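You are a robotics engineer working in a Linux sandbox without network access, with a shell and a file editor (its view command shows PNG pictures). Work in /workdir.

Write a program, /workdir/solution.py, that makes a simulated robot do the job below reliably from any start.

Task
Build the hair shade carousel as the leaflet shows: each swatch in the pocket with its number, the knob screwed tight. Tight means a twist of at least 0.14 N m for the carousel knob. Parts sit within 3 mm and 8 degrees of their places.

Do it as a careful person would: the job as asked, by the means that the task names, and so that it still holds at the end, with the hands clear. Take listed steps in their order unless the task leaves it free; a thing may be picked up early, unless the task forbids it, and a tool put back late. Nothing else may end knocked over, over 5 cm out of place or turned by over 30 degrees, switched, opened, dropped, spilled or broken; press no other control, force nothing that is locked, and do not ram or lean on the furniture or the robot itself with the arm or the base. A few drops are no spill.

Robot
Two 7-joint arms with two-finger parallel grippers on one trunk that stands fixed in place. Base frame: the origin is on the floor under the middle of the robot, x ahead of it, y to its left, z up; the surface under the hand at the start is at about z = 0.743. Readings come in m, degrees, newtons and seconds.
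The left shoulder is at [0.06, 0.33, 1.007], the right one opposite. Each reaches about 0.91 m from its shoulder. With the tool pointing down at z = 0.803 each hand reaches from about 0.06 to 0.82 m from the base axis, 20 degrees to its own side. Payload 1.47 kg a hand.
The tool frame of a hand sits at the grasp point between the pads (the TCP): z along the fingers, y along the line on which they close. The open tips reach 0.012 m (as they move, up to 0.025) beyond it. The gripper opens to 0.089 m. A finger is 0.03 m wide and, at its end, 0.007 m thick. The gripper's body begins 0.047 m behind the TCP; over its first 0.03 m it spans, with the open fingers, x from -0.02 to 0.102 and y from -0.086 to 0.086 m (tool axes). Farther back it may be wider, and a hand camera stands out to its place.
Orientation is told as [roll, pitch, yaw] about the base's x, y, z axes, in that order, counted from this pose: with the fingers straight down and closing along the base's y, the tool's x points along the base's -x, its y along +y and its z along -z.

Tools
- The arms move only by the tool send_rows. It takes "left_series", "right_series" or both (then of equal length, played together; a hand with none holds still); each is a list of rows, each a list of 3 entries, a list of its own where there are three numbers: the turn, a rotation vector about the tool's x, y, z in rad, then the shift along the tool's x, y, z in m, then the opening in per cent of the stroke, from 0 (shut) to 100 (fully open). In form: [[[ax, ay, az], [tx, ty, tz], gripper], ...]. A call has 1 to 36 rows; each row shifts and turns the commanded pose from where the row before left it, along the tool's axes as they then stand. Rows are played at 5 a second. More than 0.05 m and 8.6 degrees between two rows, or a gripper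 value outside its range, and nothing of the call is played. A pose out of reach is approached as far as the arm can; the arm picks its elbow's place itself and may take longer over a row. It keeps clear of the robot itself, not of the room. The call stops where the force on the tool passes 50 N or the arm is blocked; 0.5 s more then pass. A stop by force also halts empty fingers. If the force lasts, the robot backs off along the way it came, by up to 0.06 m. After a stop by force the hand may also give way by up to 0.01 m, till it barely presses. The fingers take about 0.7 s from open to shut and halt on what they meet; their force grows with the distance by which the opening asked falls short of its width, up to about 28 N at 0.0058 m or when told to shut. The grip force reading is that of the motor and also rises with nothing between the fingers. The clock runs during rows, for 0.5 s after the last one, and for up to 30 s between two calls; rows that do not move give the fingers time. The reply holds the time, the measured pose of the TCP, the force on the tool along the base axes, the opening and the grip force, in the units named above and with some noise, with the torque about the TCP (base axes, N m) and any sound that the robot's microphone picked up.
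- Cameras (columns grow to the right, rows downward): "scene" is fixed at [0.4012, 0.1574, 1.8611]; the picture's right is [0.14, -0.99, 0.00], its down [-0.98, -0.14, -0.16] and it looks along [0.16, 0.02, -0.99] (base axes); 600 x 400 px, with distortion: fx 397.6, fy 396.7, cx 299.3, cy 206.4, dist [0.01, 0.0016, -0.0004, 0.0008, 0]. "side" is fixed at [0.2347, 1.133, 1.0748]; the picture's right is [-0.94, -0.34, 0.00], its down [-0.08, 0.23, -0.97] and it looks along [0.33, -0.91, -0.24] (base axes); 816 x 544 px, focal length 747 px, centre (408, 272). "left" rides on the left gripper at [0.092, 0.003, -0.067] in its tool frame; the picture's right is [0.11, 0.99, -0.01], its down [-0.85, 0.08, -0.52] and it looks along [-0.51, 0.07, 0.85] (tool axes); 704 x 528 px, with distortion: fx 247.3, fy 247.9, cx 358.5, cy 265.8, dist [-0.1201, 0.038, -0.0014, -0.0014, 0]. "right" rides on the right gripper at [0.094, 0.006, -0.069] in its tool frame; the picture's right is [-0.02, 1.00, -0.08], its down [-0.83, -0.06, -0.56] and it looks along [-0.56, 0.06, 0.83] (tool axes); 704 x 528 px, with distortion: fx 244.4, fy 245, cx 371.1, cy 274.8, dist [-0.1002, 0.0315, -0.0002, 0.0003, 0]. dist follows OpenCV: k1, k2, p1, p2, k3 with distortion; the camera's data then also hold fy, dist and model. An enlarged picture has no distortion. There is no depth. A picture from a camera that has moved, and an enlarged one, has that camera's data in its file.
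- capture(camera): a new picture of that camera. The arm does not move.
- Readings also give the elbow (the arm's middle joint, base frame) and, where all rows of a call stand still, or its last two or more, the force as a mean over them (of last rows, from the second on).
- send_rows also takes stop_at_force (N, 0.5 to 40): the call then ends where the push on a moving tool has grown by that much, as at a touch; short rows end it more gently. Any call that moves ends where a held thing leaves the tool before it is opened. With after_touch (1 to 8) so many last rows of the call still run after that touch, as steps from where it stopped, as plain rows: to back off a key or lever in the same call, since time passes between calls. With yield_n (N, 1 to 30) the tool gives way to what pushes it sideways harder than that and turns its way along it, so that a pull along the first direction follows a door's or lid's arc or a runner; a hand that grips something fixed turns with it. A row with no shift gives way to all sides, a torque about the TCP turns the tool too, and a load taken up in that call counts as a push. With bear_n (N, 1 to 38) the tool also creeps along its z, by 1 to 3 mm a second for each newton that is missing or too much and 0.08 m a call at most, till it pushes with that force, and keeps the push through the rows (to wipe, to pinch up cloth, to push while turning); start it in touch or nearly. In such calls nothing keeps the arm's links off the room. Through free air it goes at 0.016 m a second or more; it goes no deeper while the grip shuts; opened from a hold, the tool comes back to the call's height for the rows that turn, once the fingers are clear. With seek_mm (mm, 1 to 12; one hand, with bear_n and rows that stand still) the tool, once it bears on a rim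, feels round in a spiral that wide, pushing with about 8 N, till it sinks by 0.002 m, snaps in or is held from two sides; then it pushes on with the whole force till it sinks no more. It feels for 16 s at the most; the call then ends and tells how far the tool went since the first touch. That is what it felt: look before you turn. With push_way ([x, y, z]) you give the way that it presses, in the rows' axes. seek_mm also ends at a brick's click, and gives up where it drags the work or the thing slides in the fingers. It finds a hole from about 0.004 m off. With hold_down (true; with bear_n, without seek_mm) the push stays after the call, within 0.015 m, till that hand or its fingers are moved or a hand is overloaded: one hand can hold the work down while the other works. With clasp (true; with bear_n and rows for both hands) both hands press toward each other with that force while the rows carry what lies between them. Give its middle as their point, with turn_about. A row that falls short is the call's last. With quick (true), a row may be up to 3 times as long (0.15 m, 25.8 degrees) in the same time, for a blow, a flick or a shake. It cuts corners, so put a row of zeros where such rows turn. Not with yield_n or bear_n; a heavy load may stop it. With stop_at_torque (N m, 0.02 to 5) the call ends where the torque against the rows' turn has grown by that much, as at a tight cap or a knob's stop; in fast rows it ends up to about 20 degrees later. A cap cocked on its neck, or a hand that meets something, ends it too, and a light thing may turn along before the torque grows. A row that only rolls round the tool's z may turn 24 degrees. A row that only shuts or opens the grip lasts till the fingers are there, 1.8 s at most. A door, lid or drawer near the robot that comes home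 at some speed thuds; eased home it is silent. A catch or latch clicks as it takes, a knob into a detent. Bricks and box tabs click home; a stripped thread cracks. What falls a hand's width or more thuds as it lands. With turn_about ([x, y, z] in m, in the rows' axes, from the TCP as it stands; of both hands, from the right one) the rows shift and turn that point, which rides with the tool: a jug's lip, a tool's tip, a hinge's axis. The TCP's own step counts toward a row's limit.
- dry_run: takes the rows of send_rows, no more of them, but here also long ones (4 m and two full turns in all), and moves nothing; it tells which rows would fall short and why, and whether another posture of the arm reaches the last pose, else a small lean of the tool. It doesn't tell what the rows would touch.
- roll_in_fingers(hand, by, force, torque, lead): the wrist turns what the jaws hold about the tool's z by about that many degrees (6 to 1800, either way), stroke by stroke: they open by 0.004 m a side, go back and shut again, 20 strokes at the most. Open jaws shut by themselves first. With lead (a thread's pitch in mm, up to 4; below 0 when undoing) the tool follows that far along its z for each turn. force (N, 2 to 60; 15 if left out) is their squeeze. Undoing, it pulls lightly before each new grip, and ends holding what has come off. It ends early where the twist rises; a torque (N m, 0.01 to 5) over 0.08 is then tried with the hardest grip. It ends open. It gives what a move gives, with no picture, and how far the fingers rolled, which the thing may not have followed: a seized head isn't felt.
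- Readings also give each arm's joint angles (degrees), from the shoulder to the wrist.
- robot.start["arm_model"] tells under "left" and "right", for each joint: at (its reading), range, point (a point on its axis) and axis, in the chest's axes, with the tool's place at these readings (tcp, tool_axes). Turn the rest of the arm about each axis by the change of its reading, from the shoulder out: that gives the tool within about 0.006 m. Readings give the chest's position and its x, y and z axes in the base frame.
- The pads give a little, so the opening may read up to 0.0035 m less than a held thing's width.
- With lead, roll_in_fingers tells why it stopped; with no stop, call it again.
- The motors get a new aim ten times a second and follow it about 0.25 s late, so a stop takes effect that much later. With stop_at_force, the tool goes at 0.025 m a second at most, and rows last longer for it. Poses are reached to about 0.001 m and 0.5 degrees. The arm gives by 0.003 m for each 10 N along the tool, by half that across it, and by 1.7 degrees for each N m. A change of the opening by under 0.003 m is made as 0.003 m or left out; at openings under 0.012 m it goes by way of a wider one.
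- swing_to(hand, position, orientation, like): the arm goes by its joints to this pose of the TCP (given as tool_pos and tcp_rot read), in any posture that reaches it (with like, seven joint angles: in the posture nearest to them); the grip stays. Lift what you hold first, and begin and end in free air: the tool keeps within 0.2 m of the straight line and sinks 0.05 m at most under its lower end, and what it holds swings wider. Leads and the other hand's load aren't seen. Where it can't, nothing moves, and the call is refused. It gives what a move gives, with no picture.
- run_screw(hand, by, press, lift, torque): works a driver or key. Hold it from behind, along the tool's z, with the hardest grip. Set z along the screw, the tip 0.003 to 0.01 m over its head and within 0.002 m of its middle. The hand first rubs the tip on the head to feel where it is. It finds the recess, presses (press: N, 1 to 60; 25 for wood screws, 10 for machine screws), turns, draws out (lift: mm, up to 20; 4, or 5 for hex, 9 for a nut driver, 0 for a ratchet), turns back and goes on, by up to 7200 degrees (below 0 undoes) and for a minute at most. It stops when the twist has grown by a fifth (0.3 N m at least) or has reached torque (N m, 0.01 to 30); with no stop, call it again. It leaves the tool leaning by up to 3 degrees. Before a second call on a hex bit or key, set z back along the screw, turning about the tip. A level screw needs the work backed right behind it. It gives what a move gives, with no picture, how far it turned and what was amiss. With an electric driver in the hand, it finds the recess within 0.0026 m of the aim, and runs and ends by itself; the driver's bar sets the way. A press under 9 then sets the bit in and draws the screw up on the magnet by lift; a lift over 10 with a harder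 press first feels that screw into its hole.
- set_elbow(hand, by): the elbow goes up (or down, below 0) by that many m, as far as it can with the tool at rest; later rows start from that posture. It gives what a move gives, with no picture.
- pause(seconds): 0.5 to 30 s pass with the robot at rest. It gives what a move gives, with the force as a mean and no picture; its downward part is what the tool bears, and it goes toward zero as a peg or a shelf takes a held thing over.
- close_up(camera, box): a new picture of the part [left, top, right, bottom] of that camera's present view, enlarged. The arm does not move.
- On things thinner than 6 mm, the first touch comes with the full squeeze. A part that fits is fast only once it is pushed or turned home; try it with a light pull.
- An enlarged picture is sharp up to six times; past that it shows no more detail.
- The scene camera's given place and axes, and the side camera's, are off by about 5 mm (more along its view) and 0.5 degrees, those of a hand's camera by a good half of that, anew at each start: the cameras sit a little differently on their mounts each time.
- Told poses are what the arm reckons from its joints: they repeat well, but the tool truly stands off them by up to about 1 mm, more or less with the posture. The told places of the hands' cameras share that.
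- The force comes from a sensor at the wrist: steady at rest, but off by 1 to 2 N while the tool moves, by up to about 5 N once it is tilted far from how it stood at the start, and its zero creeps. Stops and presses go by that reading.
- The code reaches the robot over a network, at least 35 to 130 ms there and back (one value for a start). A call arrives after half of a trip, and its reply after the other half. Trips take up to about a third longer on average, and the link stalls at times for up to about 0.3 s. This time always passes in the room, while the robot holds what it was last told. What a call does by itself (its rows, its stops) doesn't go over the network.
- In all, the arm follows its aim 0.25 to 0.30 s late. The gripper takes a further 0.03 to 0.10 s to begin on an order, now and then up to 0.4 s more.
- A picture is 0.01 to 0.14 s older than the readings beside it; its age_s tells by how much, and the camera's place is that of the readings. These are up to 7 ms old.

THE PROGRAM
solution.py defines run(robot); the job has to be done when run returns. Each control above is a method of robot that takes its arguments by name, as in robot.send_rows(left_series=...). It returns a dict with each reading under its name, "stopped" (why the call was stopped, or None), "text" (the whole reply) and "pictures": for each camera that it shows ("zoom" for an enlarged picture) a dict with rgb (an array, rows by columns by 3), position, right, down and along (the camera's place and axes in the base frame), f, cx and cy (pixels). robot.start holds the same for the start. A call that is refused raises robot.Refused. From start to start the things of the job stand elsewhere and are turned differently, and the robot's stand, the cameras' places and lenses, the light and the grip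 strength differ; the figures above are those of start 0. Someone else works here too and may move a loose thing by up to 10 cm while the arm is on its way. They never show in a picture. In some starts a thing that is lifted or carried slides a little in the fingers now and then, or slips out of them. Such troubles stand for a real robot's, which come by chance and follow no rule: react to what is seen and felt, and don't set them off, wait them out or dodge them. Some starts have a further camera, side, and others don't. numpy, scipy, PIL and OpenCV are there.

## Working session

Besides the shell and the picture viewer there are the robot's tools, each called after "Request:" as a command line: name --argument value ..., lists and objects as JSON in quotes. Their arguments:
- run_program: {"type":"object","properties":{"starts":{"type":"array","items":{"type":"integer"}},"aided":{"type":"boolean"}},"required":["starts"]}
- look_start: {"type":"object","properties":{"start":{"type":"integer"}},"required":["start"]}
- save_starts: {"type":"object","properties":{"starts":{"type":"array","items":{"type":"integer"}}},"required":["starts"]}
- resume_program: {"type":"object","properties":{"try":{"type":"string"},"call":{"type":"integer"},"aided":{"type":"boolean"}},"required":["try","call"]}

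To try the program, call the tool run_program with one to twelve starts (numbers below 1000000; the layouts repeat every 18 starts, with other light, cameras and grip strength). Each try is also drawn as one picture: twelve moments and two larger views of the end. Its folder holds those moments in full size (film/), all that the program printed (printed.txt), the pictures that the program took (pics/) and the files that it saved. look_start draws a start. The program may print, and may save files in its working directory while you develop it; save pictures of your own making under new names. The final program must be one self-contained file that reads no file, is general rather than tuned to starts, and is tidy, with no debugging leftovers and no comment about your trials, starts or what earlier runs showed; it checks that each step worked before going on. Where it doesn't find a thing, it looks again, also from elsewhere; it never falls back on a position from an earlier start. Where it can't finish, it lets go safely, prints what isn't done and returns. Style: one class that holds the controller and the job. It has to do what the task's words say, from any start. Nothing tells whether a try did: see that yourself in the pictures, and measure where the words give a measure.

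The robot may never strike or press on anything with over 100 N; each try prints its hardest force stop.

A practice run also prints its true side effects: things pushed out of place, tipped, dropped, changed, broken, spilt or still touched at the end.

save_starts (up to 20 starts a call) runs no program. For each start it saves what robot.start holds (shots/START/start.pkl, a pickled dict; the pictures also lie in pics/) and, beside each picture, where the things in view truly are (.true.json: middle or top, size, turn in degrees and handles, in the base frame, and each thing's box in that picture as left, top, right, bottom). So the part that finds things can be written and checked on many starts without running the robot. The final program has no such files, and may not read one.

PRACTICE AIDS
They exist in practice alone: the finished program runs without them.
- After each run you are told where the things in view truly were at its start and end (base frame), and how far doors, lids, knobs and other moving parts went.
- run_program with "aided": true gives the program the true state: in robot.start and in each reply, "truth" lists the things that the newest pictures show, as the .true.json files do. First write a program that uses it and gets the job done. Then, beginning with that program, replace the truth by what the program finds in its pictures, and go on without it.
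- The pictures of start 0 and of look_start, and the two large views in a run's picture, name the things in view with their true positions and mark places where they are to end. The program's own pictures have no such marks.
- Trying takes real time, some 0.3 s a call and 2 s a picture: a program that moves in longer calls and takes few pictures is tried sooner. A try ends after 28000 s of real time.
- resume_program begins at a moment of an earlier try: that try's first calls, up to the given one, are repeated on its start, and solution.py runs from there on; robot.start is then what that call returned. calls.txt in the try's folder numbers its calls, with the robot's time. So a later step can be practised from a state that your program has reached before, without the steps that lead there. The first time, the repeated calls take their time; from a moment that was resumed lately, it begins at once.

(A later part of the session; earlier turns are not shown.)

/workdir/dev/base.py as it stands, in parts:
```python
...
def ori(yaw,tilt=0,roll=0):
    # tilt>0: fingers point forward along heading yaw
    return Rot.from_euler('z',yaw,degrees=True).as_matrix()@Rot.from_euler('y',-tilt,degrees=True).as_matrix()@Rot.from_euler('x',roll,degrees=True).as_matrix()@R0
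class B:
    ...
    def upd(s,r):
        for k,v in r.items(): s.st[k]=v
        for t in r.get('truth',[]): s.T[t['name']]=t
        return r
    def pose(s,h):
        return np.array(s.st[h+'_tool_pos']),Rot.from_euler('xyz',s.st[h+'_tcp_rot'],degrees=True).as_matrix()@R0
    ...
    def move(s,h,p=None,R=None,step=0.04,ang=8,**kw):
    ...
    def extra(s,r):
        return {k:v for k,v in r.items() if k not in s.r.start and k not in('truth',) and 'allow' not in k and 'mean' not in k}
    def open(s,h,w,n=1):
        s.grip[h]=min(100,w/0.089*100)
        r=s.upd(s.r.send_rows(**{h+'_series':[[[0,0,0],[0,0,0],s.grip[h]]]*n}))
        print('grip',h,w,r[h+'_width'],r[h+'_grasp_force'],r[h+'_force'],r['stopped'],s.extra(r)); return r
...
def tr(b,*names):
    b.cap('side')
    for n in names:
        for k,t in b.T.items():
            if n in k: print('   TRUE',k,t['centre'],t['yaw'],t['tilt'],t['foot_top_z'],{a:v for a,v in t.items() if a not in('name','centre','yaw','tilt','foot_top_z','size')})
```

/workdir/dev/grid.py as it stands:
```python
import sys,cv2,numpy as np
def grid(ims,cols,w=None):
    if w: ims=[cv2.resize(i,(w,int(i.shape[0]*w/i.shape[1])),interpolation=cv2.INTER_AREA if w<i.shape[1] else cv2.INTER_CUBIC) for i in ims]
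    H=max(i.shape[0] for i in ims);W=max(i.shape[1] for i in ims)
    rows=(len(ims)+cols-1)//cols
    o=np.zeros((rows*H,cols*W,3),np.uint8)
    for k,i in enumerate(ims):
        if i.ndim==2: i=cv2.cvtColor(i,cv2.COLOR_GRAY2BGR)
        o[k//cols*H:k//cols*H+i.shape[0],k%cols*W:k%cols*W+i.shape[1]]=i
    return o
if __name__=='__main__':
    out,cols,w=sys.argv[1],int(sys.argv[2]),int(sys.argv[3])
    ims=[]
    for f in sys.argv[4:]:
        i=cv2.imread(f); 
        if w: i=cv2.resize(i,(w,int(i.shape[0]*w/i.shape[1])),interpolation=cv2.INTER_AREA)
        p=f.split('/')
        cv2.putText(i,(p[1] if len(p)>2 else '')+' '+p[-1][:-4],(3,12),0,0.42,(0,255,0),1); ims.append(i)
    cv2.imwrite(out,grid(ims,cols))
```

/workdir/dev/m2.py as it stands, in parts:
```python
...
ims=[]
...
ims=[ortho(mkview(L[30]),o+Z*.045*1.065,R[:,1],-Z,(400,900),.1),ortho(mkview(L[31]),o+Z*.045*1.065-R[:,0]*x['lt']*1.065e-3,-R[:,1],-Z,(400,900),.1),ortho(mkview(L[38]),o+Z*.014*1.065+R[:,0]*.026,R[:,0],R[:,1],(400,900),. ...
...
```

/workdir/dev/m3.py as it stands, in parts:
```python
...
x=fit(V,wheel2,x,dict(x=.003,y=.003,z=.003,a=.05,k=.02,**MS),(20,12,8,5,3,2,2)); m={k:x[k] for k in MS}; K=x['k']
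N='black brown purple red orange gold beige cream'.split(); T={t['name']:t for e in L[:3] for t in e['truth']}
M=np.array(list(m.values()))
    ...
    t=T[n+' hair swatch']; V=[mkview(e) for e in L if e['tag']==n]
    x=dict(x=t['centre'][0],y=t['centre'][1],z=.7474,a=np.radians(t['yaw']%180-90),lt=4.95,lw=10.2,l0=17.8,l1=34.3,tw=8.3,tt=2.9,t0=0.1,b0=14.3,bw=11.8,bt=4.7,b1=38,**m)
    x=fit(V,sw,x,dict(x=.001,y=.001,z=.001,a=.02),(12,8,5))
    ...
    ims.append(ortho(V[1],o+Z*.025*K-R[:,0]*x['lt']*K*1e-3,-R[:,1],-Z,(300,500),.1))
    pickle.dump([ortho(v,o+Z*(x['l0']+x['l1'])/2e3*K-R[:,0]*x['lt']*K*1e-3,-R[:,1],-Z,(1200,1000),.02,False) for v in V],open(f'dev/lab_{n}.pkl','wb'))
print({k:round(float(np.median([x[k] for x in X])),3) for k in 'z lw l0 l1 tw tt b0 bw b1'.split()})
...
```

View /workdir/v/a.png

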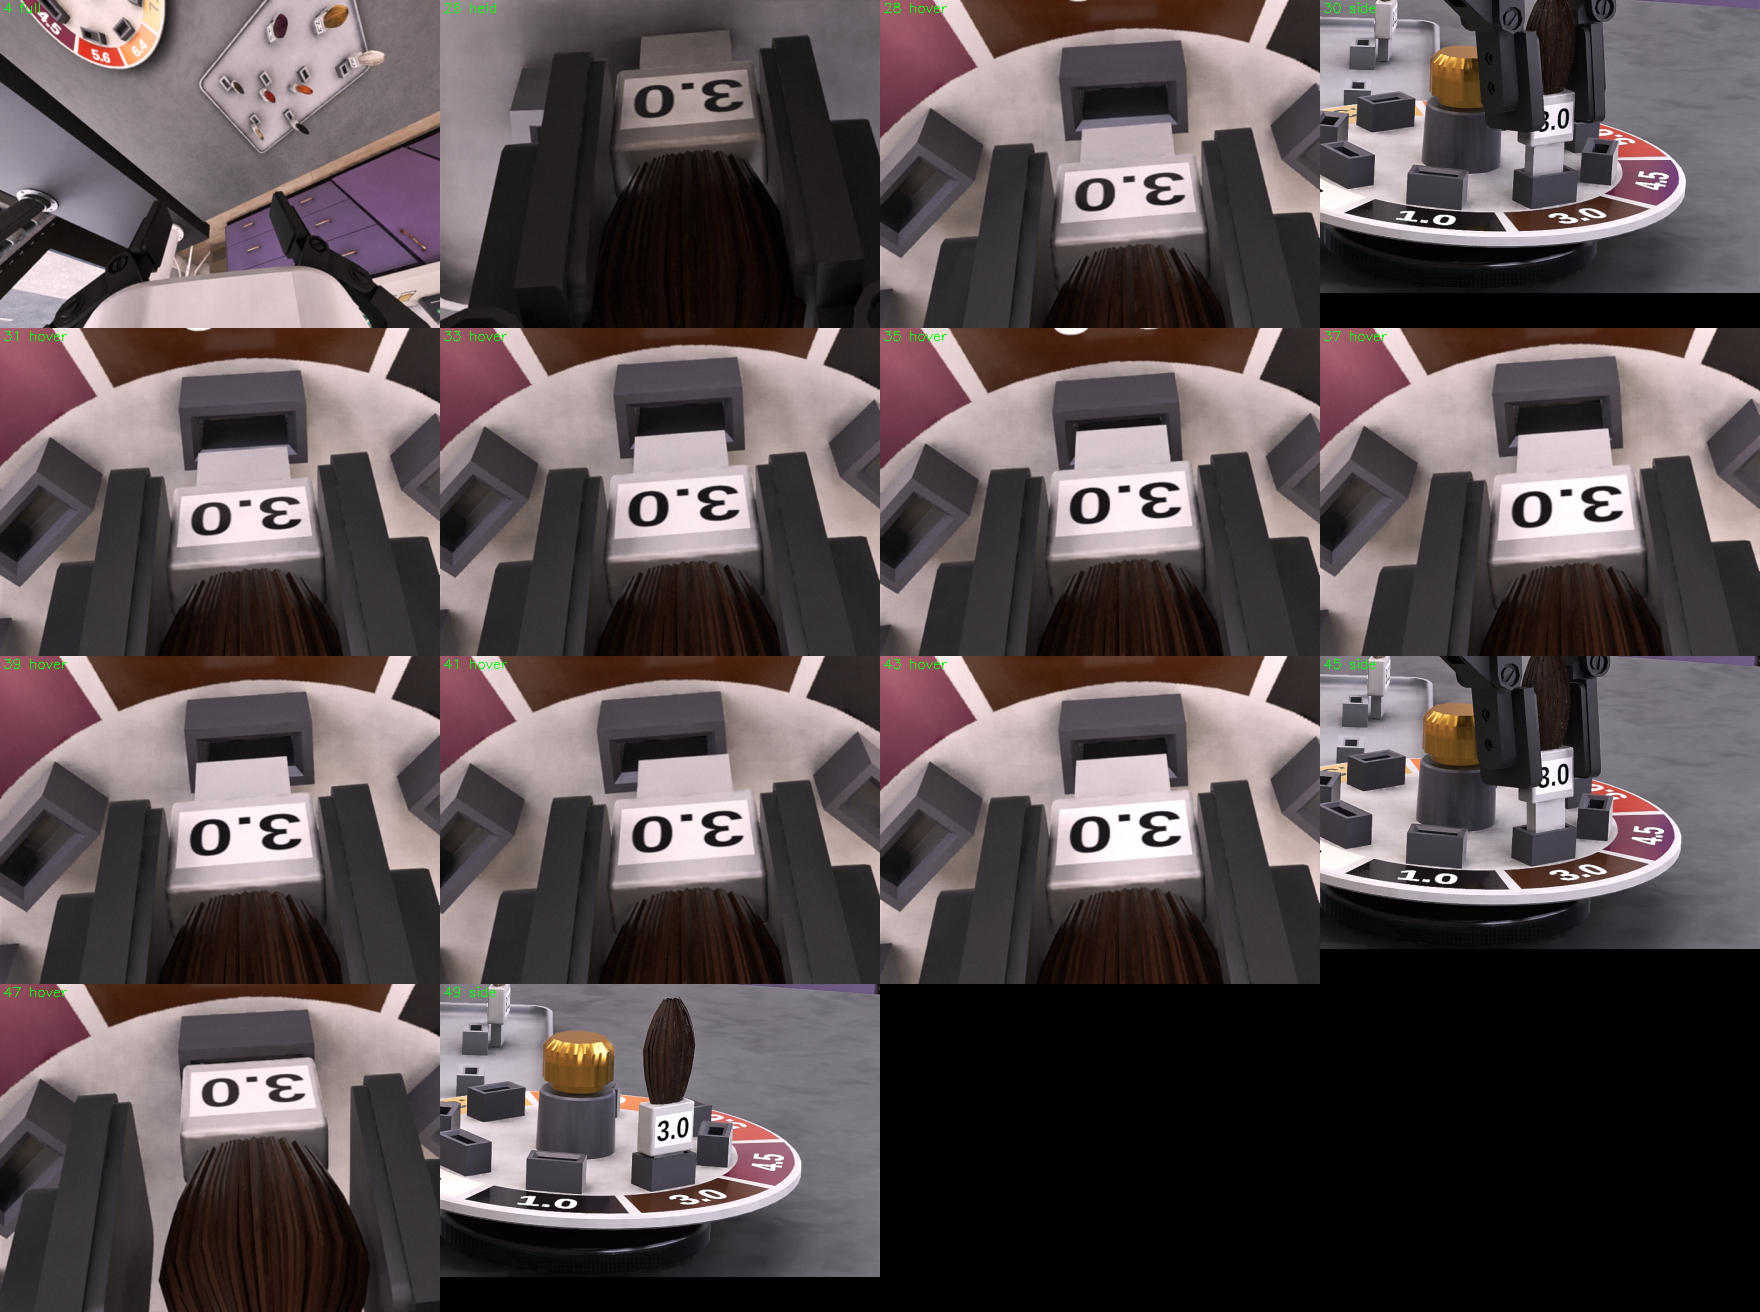

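```bash
cd /workdir; rm v/a.png; sed -i 's/z=.7474,/z=.7474,k=K,/' dev/m3.py; python3 dev/m3.py | sed 's/±[^ ]*//g' | grep -v '^x=[^l]*$'| cut -c1-200
```

```text
n [341, 342, 329, 336, 337] med [0.16, 0.13, 0.23, 0.19, 0.15]
n [81, 78] med [1.1, 1.55]
n [71, 77] med [0.19, 0.24]
x=0.5998 y=-0.1816 z=0.74747 a=0.2181 lw=10.083 l0=18.115 l1=35.727 tw=8.9078 tt=2.7601 b0=15.048 bw=12.257 b1=36.302
n [80, 94] med [1.53, 1.41]
n [83, 92] med [1.05, 0.13]
x=0.52273 y=-0.050974 z=0.74806 a=0.28088 lw=10.01 l0=18.128 l1=35.605 tw=8.0636 tt=2.6927 b0=15.13 bw=11.458 b1=38
n [98, 98] med [2.19, 1.52]
n [97, 97] med [0.29, 0.14]
x=0.60915 y=-0.016868 z=0.74873 a=-0.091035 lw=9.9959 l0=17.895 l1=35.255 tw=7.9256 tt=2.8786 b0=14.958 bw=11.321 b1=38
n [96, 100] med [1.28, 2.76]
n [99, 99] med [0.26, 0.29]
x=0.56346 y=-0.091523 z=0.74865 a=0.16545 lw=9.981 l0=17.811 l1=35.231 tw=7.9545 tt=2.8664 b0=14.384 bw=11.242 b1=38
n [94, 101] med [1.66, 1.67]
n [99, 100] med [0.52, 0.45]
x=0.62005 y=-0.1137 z=0.7486 a=0.59372 lw=10.163 l0=17.445 l1=34.927 tw=8.0245 tt=2.9885 b0=14.489 bw=11.307 b1=38
n [94, 100] med [1.17, 1.94]
n [91, 99] med [0.41, 0.47]
x=0.68117 y=-0.047283 z=0.74833 a=0.19852 lw=10.189 l0=17.837 l1=35.007 tw=8.0418 tt=3.0672 b0=14.831 bw=11.285 b1=37.995
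n [100, 101] med [1.44, 2.67]
n [98, 98] med [0.14, 0.17]
x=0.51905 y=-0.1438 z=0.74849 a=0.086582 lw=9.9675 l0=18.009 l1=35.401 tw=8.0098 tt=2.713 b0=14.469 bw=11.345 b1=38
n [86, 86] med [1.26, 1.77]
n [85, 76] med [0.41, 1.0]
x=0.72702 y=-0.12778 z=0.74613 a=0.28583 lw=10.194 l0=17.699 l1=34.375 tw=8.1387 tt=2.515 b0=14.346 bw=11.293 b1=37.711
{'z': 0.748, 'lw': 10.047, 'l0': 17.866, 'l1': 35.243, 'tw': 8.033, 'tt': 2.813, 'b0': 14.66, 'bw': 11.314, 'b1': 38.0}
```

View /workdir/v/a.png

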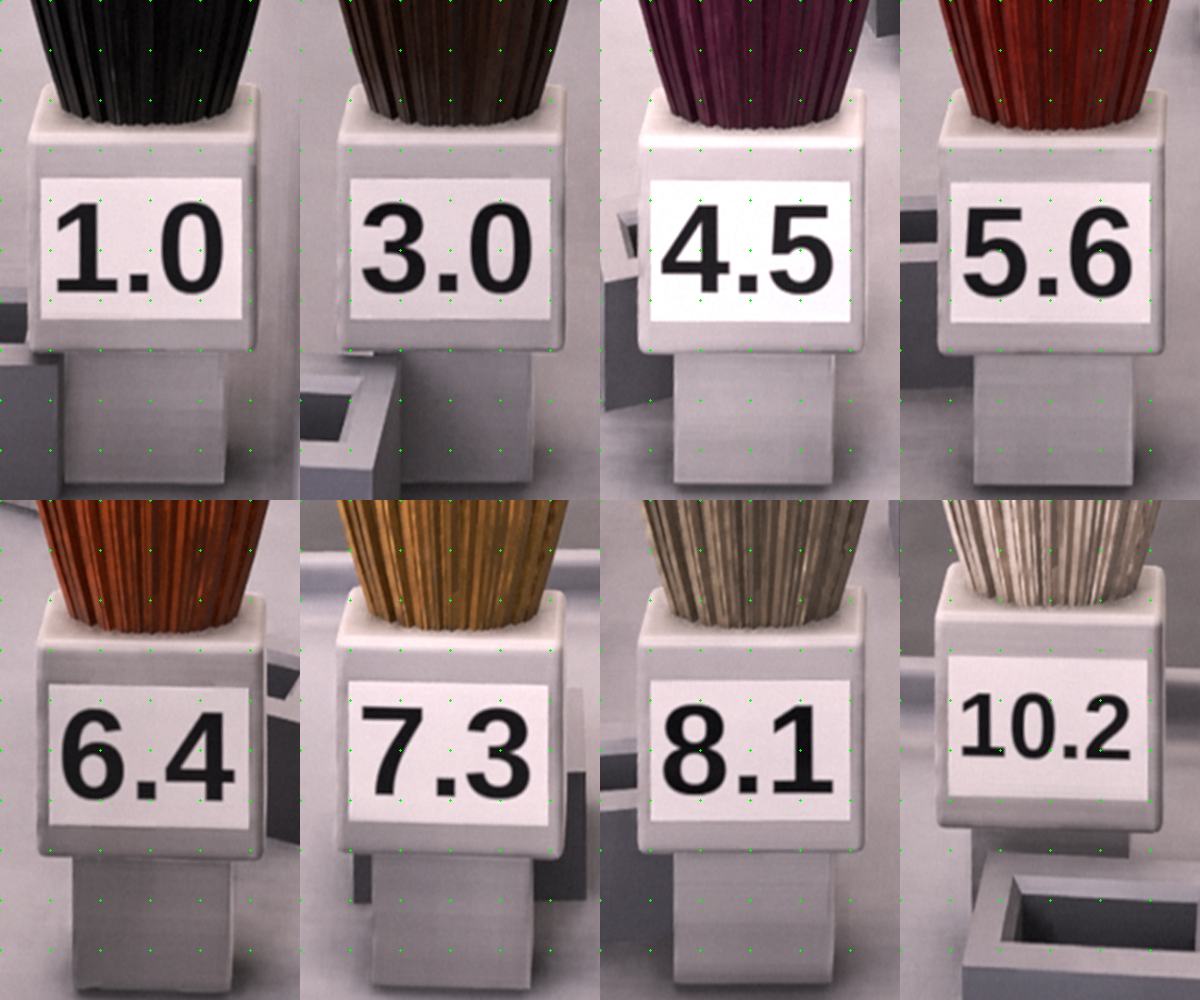

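```bash
cd /workdir; rm v/a.png; sed -i 's/z=.7474,k=K/z=.748,k=K/; s/lt=4.95,lw=10.2,l0=17.8,l1=34.3,tw=8.3,tt=2.9,t0=0.1,b0=14.3,bw=11.8,bt=4.7,b1=38/lt=4.95,lw=10.05,l0=17.9,l1=32.1,tw=8.05,tt=2.7,t0=0.1,b0=14.5,bw=11.3,bt=4.7,b1=35.5/' dev/m3.py; python3 dev/m3.py | sed 's/±[^ ]*//g' | grep -v '^x=[^l]*$'| cut -c1-200
cat > dev/m4.py <<'E'
import pickle,cv2,numpy as np
from scipy import ndimage as nd
from grid import grid
N='black brown purple red orange gold beige cream'.split(); TX='1.0 3.0 4.5 5.6 6.4 7.3 8.1 10.2'.split()
def rect(im):
    g=cv2.GaussianBlur(im.mean(2).astype(np.float32),(0,0),3); Ls=[]
    for ax,c,sg in((1,600-502,1),(1,600+502,-1),(0,500-355,1),(0,500+355,-1)):
        G=g if ax==1 else g.T; mid=G.shape[0]//2; half=300 if ax==1 else 450
        d=sg*np.gradient(cv2.blur(G,(1,15)),axis=1)[mid-half:mid+half,c-35:c+35]; p=d.argmax(1)+c-35.; t=np.arange(mid-half,mid+half)
        ok=abs(p-np.median(p))<8; a,b=np.polyfit(t[ok],p[ok],1); Ls.append([1,-a,-b] if ax==1 else [-a,1,-b])
    C=[np.cross(Ls[i],Ls[j]) for i,j in((0,2),(1,2),(1,3),(0,3))]; C=np.float32([c[:2]/c[2] for c in C])
    w,h=502.5,354
    H=cv2.getPerspectiveTransform(C,np.float32([[600-w,500-h],[600+w,500-h],[600+w,500+h],[600-w,500+h]]))
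    o=cv2.warpPerspective(im.mean(2).astype(np.float32),H,(1200,1000)); s=o[170:830,125:1075]; lo,hi=np.percentile(s,[8,70])
    r=np.zeros_like(o); r[170:830,125:1075]=np.clip((hi-s)/(hi-lo),0,1); return r
G={};ims=[]
for n,tx in zip(N,TX):
    a=np.mean([rect(i) for i in pickle.load(open(f'dev/lab_{n}.pkl','rb'))],0); ims.append((a*255).astype(np.uint8))
    lab,k=nd.label(cv2.GaussianBlur(a,(0,0),2)>.5); S=sorted([(s[1].start,i+1,s) for i,s in enumerate(nd.find_objects(lab)) if (lab[s]==i+1).sum()>1000])
    print(tx,[(ch,(s[1].start-600)*.02,(s[1].stop-600)*.02,round((500-s[0].stop)*.02,2),round((500-s[0].start)*.02,2)) for ch,(_,i,s) in zip(tx,S)].__repr__().replace('0000000000001','').replace('00,',','))
    for j,(ch,(_,i,s)) in enumerate(zip(tx,S)): G.setdefault(ch,[]).append((tx,j,a*nd.binary_dilation(lab==i,iterations=14)))
pickle.dump(G,open('dev/glyph.pkl','wb'))
for ch,l in G.items(): print(ch,[(tx,j,np.round((np.array(nd.center_of_mass(a))[::-1]-[600,500])*[.02,-.02],3).tolist()) for tx,j,a in l])
E
python3 dev/m4.py
```

```text
n [341, 342, 329, 336, 337] med [0.16, 0.13, 0.23, 0.19, 0.15]
n [88, 103] med [0.39, 0.84]
n [81, 102] med [0.13, 0.3]
x=0.59822 y=-0.18125 z=0.74882 a=0.21538 lw=9.968 l0=17.777 l1=32.083 tw=8.0253 tt=2.5946 b0=14.716 bw=11.372 b1=35.326
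n [90, 97] med [0.39, 0.73]
n [90, 100] med [1.07, 0.13]
x=0.52273 y=-0.050999 z=0.74801 a=0.27569 lw=9.9997 l0=18.209 l1=32.248 tw=8.0471 tt=2.6126 b0=15.216 bw=11.418 b1=35.737
n [101, 104] med [0.4, 0.44]
n [97, 103] med [0.16, 0.12]
x=0.60912 y=-0.016874 z=0.74871 a=-0.093959 lw=9.9889 l0=17.939 l1=31.971 tw=7.9293 tt=2.823 b0=14.466 bw=11.302 b1=35.624
n [101, 103] med [0.46, 0.49]
n [99, 103] med [0.2, 0.26]
x=0.56341 y=-0.091535 z=0.74863 a=0.16346 lw=9.9766 l0=17.884 l1=31.867 tw=7.9583 tt=2.7941 b0=14.479 bw=11.325 b1=35.48
n [101, 103] med [0.54, 0.83]
n [99, 102] med [0.29, 0.28]
x=0.61982 y=-0.11385 z=0.74849 a=0.56309 lw=9.9997 l0=17.707 l1=32.052 tw=7.9659 tt=2.692 b0=14.796 bw=11.225 b1=35.881
n [97, 103] med [0.42, 0.93]
n [97, 102] med [0.17, 0.34]
x=0.68083 y=-0.047312 z=0.74855 a=0.16383 lw=9.9876 l0=18.164 l1=32.187 tw=8.0844 tt=2.5672 b0=14.767 bw=11.195 b1=35.842
n [101, 103] med [0.35, 0.48]
n [100, 102] med [0.16, 0.16]
x=0.51905 y=-0.1438 z=0.74847 a=0.086713 lw=9.9718 l0=18.025 l1=32.036 tw=8.007 tt=2.7015 b0=15.017 bw=11.376 b1=35.54
n [95, 91] med [0.59, 1.11]
n [93, 78] med [0.08, 0.56]
x=0.72662 y=-0.12783 z=0.74903 a=0.24949 lw=9.9703 l0=17.985 l1=31.972 tw=7.9417 tt=2.7608 b0=14.857 bw=11.388 b1=34.996
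{'z': 0.749, 'lw': 9.982, 'l0': 17.962, 'l1': 32.044, 'tw': 7.986, 'tt': 2.697, 'b0': 14.781, 'bw': 11.349, 'b1': 35.582}
1.0 [('1', -8.36, -2.4, -4.34, 4.5), ('.', -1.12, 0.66, -4.34, -2.58), ('0', 2.06, 8.1, -4.52, 4.64)]
3.0 [('3', -8.82, -2.54, -4.5, 4.64), ('.', -1.12, 0.66, -4.34, -2.56), ('0', 2.06, 8.12, -4.5, 4.64)]
4.5 [('4', -8.94, -2.14, -4.14, 4.62), ('.', -1.1, 0.64, -4.16, -2.4), ('5', 2.0, 8.28, -4.32, 4.64)]
5.6 [('5', -8.70, -2.42, -4.5, 4.5), ('.', -1.1, 0.66, -4.34, -2.58), ('6', 2.04, 8.16, -4.52, 4.64)]
6.4 [('6', -8.70, -2.52, -4.52, 4.66), ('.', -1.140, 0.68, -4.34, -2.56), ('4', 1.72, 8.6, -4.32, 4.52)]
7.3 [('7', -8.62, -2.62, -4.34, 4.5), ('.', -1.1, 0.68, -4.32, -2.56), ('3', 1.9, 8.18, -4.5, 4.64)]
8.1 [('8', -8.74, -2.48, -4.48, 4.62), ('.', -1.12, 0.66, -4.32, -2.58), ('1', 2.36, 8.3, -4.32, 4.5)]
10.2 [('1', -8.6, -4.34, -3.02, 3.3), ('0', -3.62, 0.72, -3.16, 3.46), ('.', 1.660, 2.94, -3.02, -1.72), ('2', 3.86, 8.26, -3.02, 3.46)]
1 [('1.0', 0, [-5.566, -0.422]), ('8.1', 2, [5.133, -0.415]), ('10.2', 0, [-6.592, -0.243])]
. [('1.0', 1, [-0.236, -3.448]), ('3.0', 1, [-0.232, -3.435]), ('4.5', 1, [-0.236, -3.27]), ('5.6', 1, [-0.229, -3.446]), ('6.4', 1, [-0.232, -3.44]), ('7.3', 1, [-0.223, -3.432]), ('8.1', 1, [-0.241, -3.44]), ('10.2', 2, [2.285, -2.362])]
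0 [('1.0', 2, [5.054, 0.089]), ('3.0', 2, [5.074, 0.081]), ('10.2', 1, [-1.459, 0.156])]
3 [('3.0', 0, [-5.244, -0.016]), ('7.3', 2, [5.459, 0.002])]
4 [('4.5', 0, [-5.192, 0.101]), ('6.4', 2, [5.492, -0.039])]
5 [('4.5', 2, [5.064, 0.24]), ('5.6', 0, [-5.631, 0.084])]
6 [('5.6', 2, [4.954, -0.068]), ('6.4', 0, [-5.749, -0.042])]
7 [('7.3', 0, [-5.492, 1.009])]
8 [('8.1', 0, [-5.613, 0.038])]
2 [('10.2', 3, [6.114, 0.038])]
```

```bash
cd /workdir; cat > dev/m5.py <<'E'
import pickle,cv2,numpy as np,textwrap
from scipy import ndimage as nd
G=pickle.load(open('dev/glyph.pkl','rb')); out={}
for ch in '.012345678':
    acc=[]
    for tx,j,a in G[ch]:
        if tx=='10.2' and ch!='2': continue
        sc=.718 if tx=='10.2' else 1; base={'10.2':-3.02,'4.5':-4.17}.get(tx,-4.33); adv=[3.565 if c=='.' else 7.13 for c in tx]
        left=(-.235 if sc==1 else -.225)+(-sum(adv)/2+sum(adv[:j]))*sc
        u,v=np.meshgrid(np.arange(-50,800)*.01,np.arange(-50,1050)*.01)
        acc.append(cv2.remap(a.astype(np.float32),(600+(left+u*sc)/.02).astype(np.float32),(500-(base+(v-.3)*sc)/.02).astype(np.float32),cv2.INTER_LINEAR))
    a=cv2.GaussianBlur(np.mean(acc,0),(0,0),3)
    C,_=cv2.findContours((a>.46).astype(np.uint8),cv2.RETR_CCOMP,cv2.CHAIN_APPROX_NONE)
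    P=[np.round((cv2.approxPolyDP(c,7,True)[:,0]-50)/10).astype(int) for c in C if len(c)>100]
    out[ch]=' | '.join(' '.join(f'{x},{y}' for x,y in p) for p in P); print(ch,[cv2.contourArea(p.astype(np.float32),True) for p in P])
s='GLYPHS = {\n'
for ch,t in out.items():
    ls=textwrap.wrap(t,86); s+=f'    "{ch}": '+'\n         '.join('"'+l+(' ' if i<len(ls)-1 else '')+'"' for i,l in enumerate(ls))+',\n'
s+='}\n'; open('dev/glyphs.txt','w').write(s); print(s)
E
python3 dev/m5.py; grep -n roll runs/004_start0/calls.txt
cat > dev/e5.py <<'E'
def run(robot):
    b=B(robot); L='left'; Rr='right'
    Z=[0,0,0]
    def S(h,rows,**k): return b.upd(b.r.send_rows(**{h+'_series':rows},**k))
    b.move(Rr,[0.5,-0.3,1.0],ori(-90)); b.move(Rr,[0.55,-0.3,0.95],ori(-180)); p0,R=b.pose(Rr); c=np.zeros(3)
    for d,n,k in [(Z,1,{})]*3+[(Z,5,{})]*2+[([.0003,0,0],1,{})]*4+[(Z,3,{})]*2+[([0,0,.001],5,{})]*3+[([0,0,.001],5,dict(stop_at_force=4))]*3+[(Z,3,{})]*2+[([0,.0005,0],1,{}),([0,-.0005,0],1,{})]*2:
        r=S(Rr,[[Z,d,100]]*n,**k); c+=np.array(d)*n; e=(R.T@(b.pose(Rr)[0]-p0)-c)*1000
        r=b.upd(b.r.pause(seconds=.5)); print('P',d,n,e.round(1),((R.T@(b.pose(Rr)[0]-p0)-c)*1000).round(1),r['right_tcp_rot'],r['time'])
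    def rep(tag,r): print(tag,r['time'],r['left_tool_pos'],r['left_tcp_rot'],r.get('left_mean force',r['left_force']),r['left_moment'],r['left_width'],r['left_joint angles'][6],(r['stopped'] or '')[:110],{k:v for k,v in b.extra(r).items() if 'stopped' not in k})
    b.grip[L]=0; p,R=b.pose(L); b.move(L,p+[0,0,.003]); b.move(L,[.4195,.1495,p[2]+.003]); b.move(L,[.4195,.1495,p[2]-.012],step=.001,stop_at_force=5); tr(b,'knob')
    b.open(L,0.04)
    for i in range(10):
        j=b.st['left_joint angles'][6]; n=int((135-j)/22); S(L,[[[0,0,-np.radians(22)],Z,b.grip[L]]]*n)
        b.move(L,[.4195,.1495,b.T['carousel knob']['foot_top_z'][0]+.006+.0247],ori(b.st['left_tcp_rot'][2])); b.open(L,0)
        r=S(L,[[[0,0,np.radians(10)],[0,0,.00125/36],0]]*27,stop_at_torque=.1,bear_n=5); rep('T',r); tr(b,'knob','foot')
        if r['stopped']: break
        b.open(L,0.04)
    for i in range(24):
        r=S(L,[[[0,0,np.radians(1)],Z,0]]*3+[[Z,Z,0]]*2,bear_n=12 if i<12 else 35,hold_down=True); rep('F',r)
        if i%3==2: tr(b,'knob','foot')
    b.open(L,0.04); b.move(L,b.pose(L)[0]+[0,0,.05])
E
cat dev/base.py dev/e5.py > solution.py
```

```text
. [-287.5]
0 [-4613.5, 1472.5]
1 [-2299.5]
2 [-2765.5]
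3 [-2828.5]
4 [-3289.5, 517.0]
5 [-3008.5]
6 [-3972.0, 657.5]
7 [-2073.5]
8 [-4595.0, 538.0, 687.0]
GLYPHS = {
    ".": "10,4 9,6 9,20 12,21 26,20 27,19 26,4",
    "0": "33,1 27,2 20,5 15,10 10,16 7,26 6,34 5,56 8,73 11,80 14,85 23,91 29,92 38,93 45,92 "
         "51,89 56,85 59,80 64,66 65,55 66,41 62,23 59,15 56,10 47,3 39,1 | 34,14 41,16 44,19 "
         "47,26 48,40 48,59 46,71 42,78 36,80 31,79 26,76 23,66 22,55 22,34 24,23 28,17",
    "1": "9,3 8,5 8,13 9,15 27,16 30,18 30,73 29,75 27,75 9,65 8,67 9,76 30,91 46,91 47,89 47,19 "
         "48,17 50,16 66,15 67,14 67,4 65,3",
    "2": "5,4 3,6 3,13 7,22 15,32 40,55 44,62 46,68 45,73 43,76 40,79 35,80 27,79 20,69 7,70 "
         "5,71 5,73 7,80 14,87 19,91 26,93 39,94 50,91 57,85 61,79 63,70 62,60 54,48 28,24 26,19 "
         "29,16 63,16 65,13 64,5 63,3",
    "3": "29,2 20,4 11,9 6,15 3,24 6,26 19,27 26,17 33,14 40,15 46,18 48,26 48,32 46,36 40,40 "
         "27,42 25,44 25,52 26,54 38,55 44,60 46,66 46,73 41,79 33,80 26,77 20,69 7,70 5,70 5,72 "
         "9,82 17,89 29,93 41,93 49,91 54,88 59,84 62,78 64,68 62,61 58,55 50,50 49,49 50,47 "
         "58,44 63,38 66,31 66,22 62,12 54,5 43,2",
    "4": "44,3 42,5 42,18 41,21 4,22 2,23 2,34 38,90 41,91 56,91 58,90 58,37 61,34 68,34 70,33 "
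         "70,24 69,22 61,22 59,20 58,5 57,4 | 18,35 39,34 42,36 42,69 41,71 39,70 18,38 17,36",
    "5": "18,4 13,8 9,12 5,20 5,24 20,26 21,25 24,19 27,16 33,14 38,14 43,17 47,21 49,28 49,34 "
         "46,44 42,47 38,48 30,48 21,42 8,42 7,42 9,90 12,91 61,91 62,89 62,81 61,79 28,79 26,78 "
         "25,76 24,59 26,57 35,61 46,61 54,58 60,53 65,45 67,36 67,27 64,17 57,9 47,3 41,2 30,2",
    "6": "31,1 24,3 18,7 12,12 9,18 5,34 5,59 9,74 12,80 18,87 24,90 30,92 43,93 49,91 55,88 "
         "61,81 63,73 61,72 49,70 41,79 38,80 32,79 28,76 25,71 23,65 22,54 24,53 31,58 39,60 "
         "47,59 56,55 61,50 65,41 66,34 66,24 62,13 54,6 44,2 | 35,14 41,15 45,18 48,24 49,30 "
         "48,36 46,42 42,45 37,46 32,46 28,44 24,38 23,34 23,28 26,20 31,16",
    "7": "19,3 18,5 19,14 25,37 32,51 48,77 46,79 7,78 5,81 6,90 8,92 64,91 65,89 65,79 49,51 "
         "42,34 38,20 36,4 33,3",
    "8": "27,2 18,4 12,8 8,12 5,19 4,29 6,36 10,43 19,49 18,51 11,56 8,61 6,68 6,74 10,83 17,89 "
         "27,92 42,92 49,91 56,87 61,83 64,76 64,67 63,61 60,56 52,49 60,43 64,38 66,31 66,21 "
         "62,12 55,6 44,2 | 34,54 39,55 43,57 46,60 47,65 47,72 45,77 42,80 36,82 31,82 28,80 "
         "24,76 23,70 24,63 26,59 29,56 | 33,12 39,13 44,15 47,18 48,23 49,31 47,38 43,42 38,43 "
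         "32,43 27,41 23,37 22,31 22,24 23,19 27,15",
}

67:67 137.5 s roll_in_fingers
69:69 186.3 s roll_in_fingers
71:71 231.0 s roll_in_fingers
```

```bash
cd /workdir && ls && ls dev runs && cat dev/base.py && cat dev/e5.py
```

```text
dev
pics
runs
shots
solution.py
start0
v
dev:
base.py
e1.py
e2.py
e3.py
e4.py
e5.py
glyph.pkl
glyphs.txt
grid.py
lab_beige.pkl
lab_black.pkl
lab_brown.pkl
lab_cream.pkl
lab_gold.pkl
lab_orange.pkl
lab_purple.pkl
lab_red.pkl
m1.py
m2.py
m3.py
m4.py
m5.py
meas.py
mont.py
showlog.py

runs:
002_start0
003_start0
004_start0
005_start9
006_start0
import numpy as np, pickle, cv2
from scipy.spatial.transform import Rotation as Rot
R0=np.diag([-1.,1,-1])
def ori(yaw,tilt=0,roll=0):
    # tilt>0: fingers point forward along heading yaw
    return Rot.from_euler('z',yaw,degrees=True).as_matrix()@Rot.from_euler('y',-tilt,degrees=True).as_matrix()@Rot.from_euler('x',roll,degrees=True).as_matrix()@R0
class B:
    def __init__(s,robot):
        s.r=robot; s.st=dict(robot.start); s.grip={h:min(100,s.st[h+'_width']/0.0888*100) for h in('left','right')}; s.log=[]
        s.T={}
        s.upd(robot.start)
    def upd(s,r):
        for k,v in r.items(): s.st[k]=v
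        for t in r.get('truth',[]): s.T[t['name']]=t
        return r
    def pose(s,h):
        return np.array(s.st[h+'_tool_pos']),Rot.from_euler('xyz',s.st[h+'_tcp_rot'],degrees=True).as_matrix()@R0
    def rows(s,h,p1,R1,step=0.04,ang=8,frm=None):
        p0,Ra=frm or s.pose(h)
        rv=Rot.from_matrix(Ra.T@R1).as_rotvec()
        n=max(1,int(np.ceil(max(np.linalg.norm(p1-p0)/step,np.degrees(np.linalg.norm(rv))/ang))))
        out=[]
        for i in range(n):
            Ri=Ra@Rot.from_rotvec(rv*i/n).as_matrix()
            out.append([list(map(float,rv/n)),list(map(float,Ri.T@(p1-p0)/n)),float(s.grip[h])])
        return out
    def move(s,h,p=None,R=None,step=0.04,ang=8,**kw):
        p0,Ra=s.pose(h)
        p=p0 if p is None else np.array(p,float); R=Ra if R is None else R
        rows=s.rows(h,p,R,step,ang)
        if not kw: rows+=[[[0,0,0],[0,0,0],s.grip[h]]]*3
        for i in range(0,len(rows),36):
            r=s.upd(s.r.send_rows(**{h+'_series':rows[i:i+36]},**kw))
            if r['stopped']: break
        q,Q=s.pose(h)
        print('move',h,p.round(4),'err',((q-p)*1000).round(1),np.degrees(Rot.from_matrix(R.T@Q).as_rotvec()).round(2),r['stopped'],'F',r[h+'_force'],'M',r[h+'_moment'],'w',r[h+'_width'],'J',r[h+'_joint angles'],s.extra(r))
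        return r
    def extra(s,r):
        return {k:v for k,v in r.items() if k not in s.r.start and k not in('truth',) and 'allow' not in k and 'mean' not in k}
    def open(s,h,w,n=1):
        s.grip[h]=min(100,w/0.089*100)
        r=s.upd(s.r.send_rows(**{h+'_series':[[[0,0,0],[0,0,0],s.grip[h]]]*n}))
        print('grip',h,w,r[h+'_width'],r[h+'_grasp_force'],r[h+'_force'],r['stopped'],s.extra(r)); return r
    def keep(s,r,pic,cam,tag):
        s.log.append(dict(tag=tag,cam=cam,pic=pic,truth=r.get('truth'),st={k:v for k,v in s.st.items() if k not in('pictures','truth','text')}))
        return pic
    def cap(s,cam,tag=''):
        r=s.upd(s.r.capture(camera=cam)); return s.keep(r,r['pictures'][cam],cam,tag)
    def zoom(s,cam,box,tag=''):
        r=s.upd(s.r.close_up(camera=cam,box=[int(b) for b in box])); return s.keep(r,r['pictures']['zoom'],cam,tag)
    def camnow(s,cam):
        c=dict(s.r.start['pictures'][cam])
        if cam in('left','right'):
            st=s.r.start
            p0=np.array(st[cam+'_tool_pos']);Ra=Rot.from_euler('xyz',st[cam+'_tcp_rot'],degrees=True).as_matrix()@R0
            p,R=s.pose(cam); D=R@Ra.T
            c['position']=p+D@(c['position']-p0)
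            for k in('right','down','along'): c[k]=D@c[k]
        return c
    def zat(s,cam,P,half,tag=''):
        c=s.camnow(cam); P=np.array(P,float); uv=proj(c,P[None])[0]; d=(P-c['position'])@c['along']
        H,W=c['rgb'].shape[:2]
        hh=min(H/2-1,max(H/12,half*c['f']/d)); hw=hh*W/H
        u=np.clip(uv[0],hw,W-hw);v=np.clip(uv[1],hh,H-hh)
        return s.zoom(cam,[u-hw,v-hh,u+hw,v+hh],tag)
    def save(s): pickle.dump(s.log,open('log.pkl','wb'))
def proj(c,P):
    d=P-c['position']; z=d@c['along']; x=d@c['right']/z; y=d@c['down']/z
    if 'dist' in c:
        k1,k2,p1,p2,k3=c['dist']; r2=x*x+y*y; g=1+k1*r2+k2*r2*r2+k3*r2**3
        x,y=x*g+2*p1*x*y+p2*(r2+2*x*x),y*g+p1*(r2+2*y*y)+2*p2*x*y
    return np.stack([c['cx']+c['f']*x,c['cy']+c.get('fy',c['f'])*y],-1)

def tip(w): return 0.025-0.055+np.sqrt(0.055**2-((w-0.018)/2)**2)
def tr(b,*names):
    b.cap('side')
    for n in names:
        for k,t in b.T.items():
            if n in k: print('   TRUE',k,t['centre'],t['yaw'],t['tilt'],t['foot_top_z'],{a:v for a,v in t.items() if a not in('name','centre','yaw','tilt','foot_top_z','size')})
def run(robot):
    b=B(robot); L='left'; Rr='right'
    Z=[0,0,0]
    def S(h,rows,**k): return b.upd(b.r.send_rows(**{h+'_series':rows},**k))
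    b.move(Rr,[0.5,-0.3,1.0],ori(-90)); b.move(Rr,[0.55,-0.3,0.95],ori(-180)); p0,R=b.pose(Rr); c=np.zeros(3)
    for d,n,k in [(Z,1,{})]*3+[(Z,5,{})]*2+[([.0003,0,0],1,{})]*4+[(Z,3,{})]*2+[([0,0,.001],5,{})]*3+[([0,0,.001],5,dict(stop_at_force=4))]*3+[(Z,3,{})]*2+[([0,.0005,0],1,{}),([0,-.0005,0],1,{})]*2:
        r=S(Rr,[[Z,d,100]]*n,**k); c+=np.array(d)*n; e=(R.T@(b.pose(Rr)[0]-p0)-c)*1000
        r=b.upd(b.r.pause(seconds=.5)); print('P',d,n,e.round(1),((R.T@(b.pose(Rr)[0]-p0)-c)*1000).round(1),r['right_tcp_rot'],r['time'])
    def rep(tag,r): print(tag,r['time'],r['left_tool_pos'],r['left_tcp_rot'],r.get('left_mean force',r['left_force']),r['left_moment'],r['left_width'],r['left_joint angles'][6],(r['stopped'] or '')[:110],{k:v for k,v in b.extra(r).items() if 'stopped' not in k})
    b.grip[L]=0; p,R=b.pose(L); b.move(L,p+[0,0,.003]); b.move(L,[.4195,.1495,p[2]+.003]); b.move(L,[.4195,.1495,p[2]-.012],step=.001,stop_at_force=5); tr(b,'knob')
    b.open(L,0.04)
    for i in range(10):
        j=b.st['left_joint angles'][6]; n=int((135-j)/22); S(L,[[[0,0,-np.radians(22)],Z,b.grip[L]]]*n)
        b.move(L,[.4195,.1495,b.T['carousel knob']['foot_top_z'][0]+.006+.0247],ori(b.st['left_tcp_rot'][2])); b.open(L,0)
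        r=S(L,[[[0,0,np.radians(10)],[0,0,.00125/36],0]]*27,stop_at_torque=.1,bear_n=5); rep('T',r); tr(b,'knob','foot')
        if r['stopped']: break
        b.open(L,0.04)
    for i in range(24):
        r=S(L,[[[0,0,np.radians(1)],Z,0]]*3+[[Z,Z,0]]*2,bear_n=12 if i<12 else 35,hold_down=True); rep('F',r)
        if i%3==2: tr(b,'knob','foot')
    b.open(L,0.04); b.move(L,b.pose(L)[0]+[0,0,.05])
```

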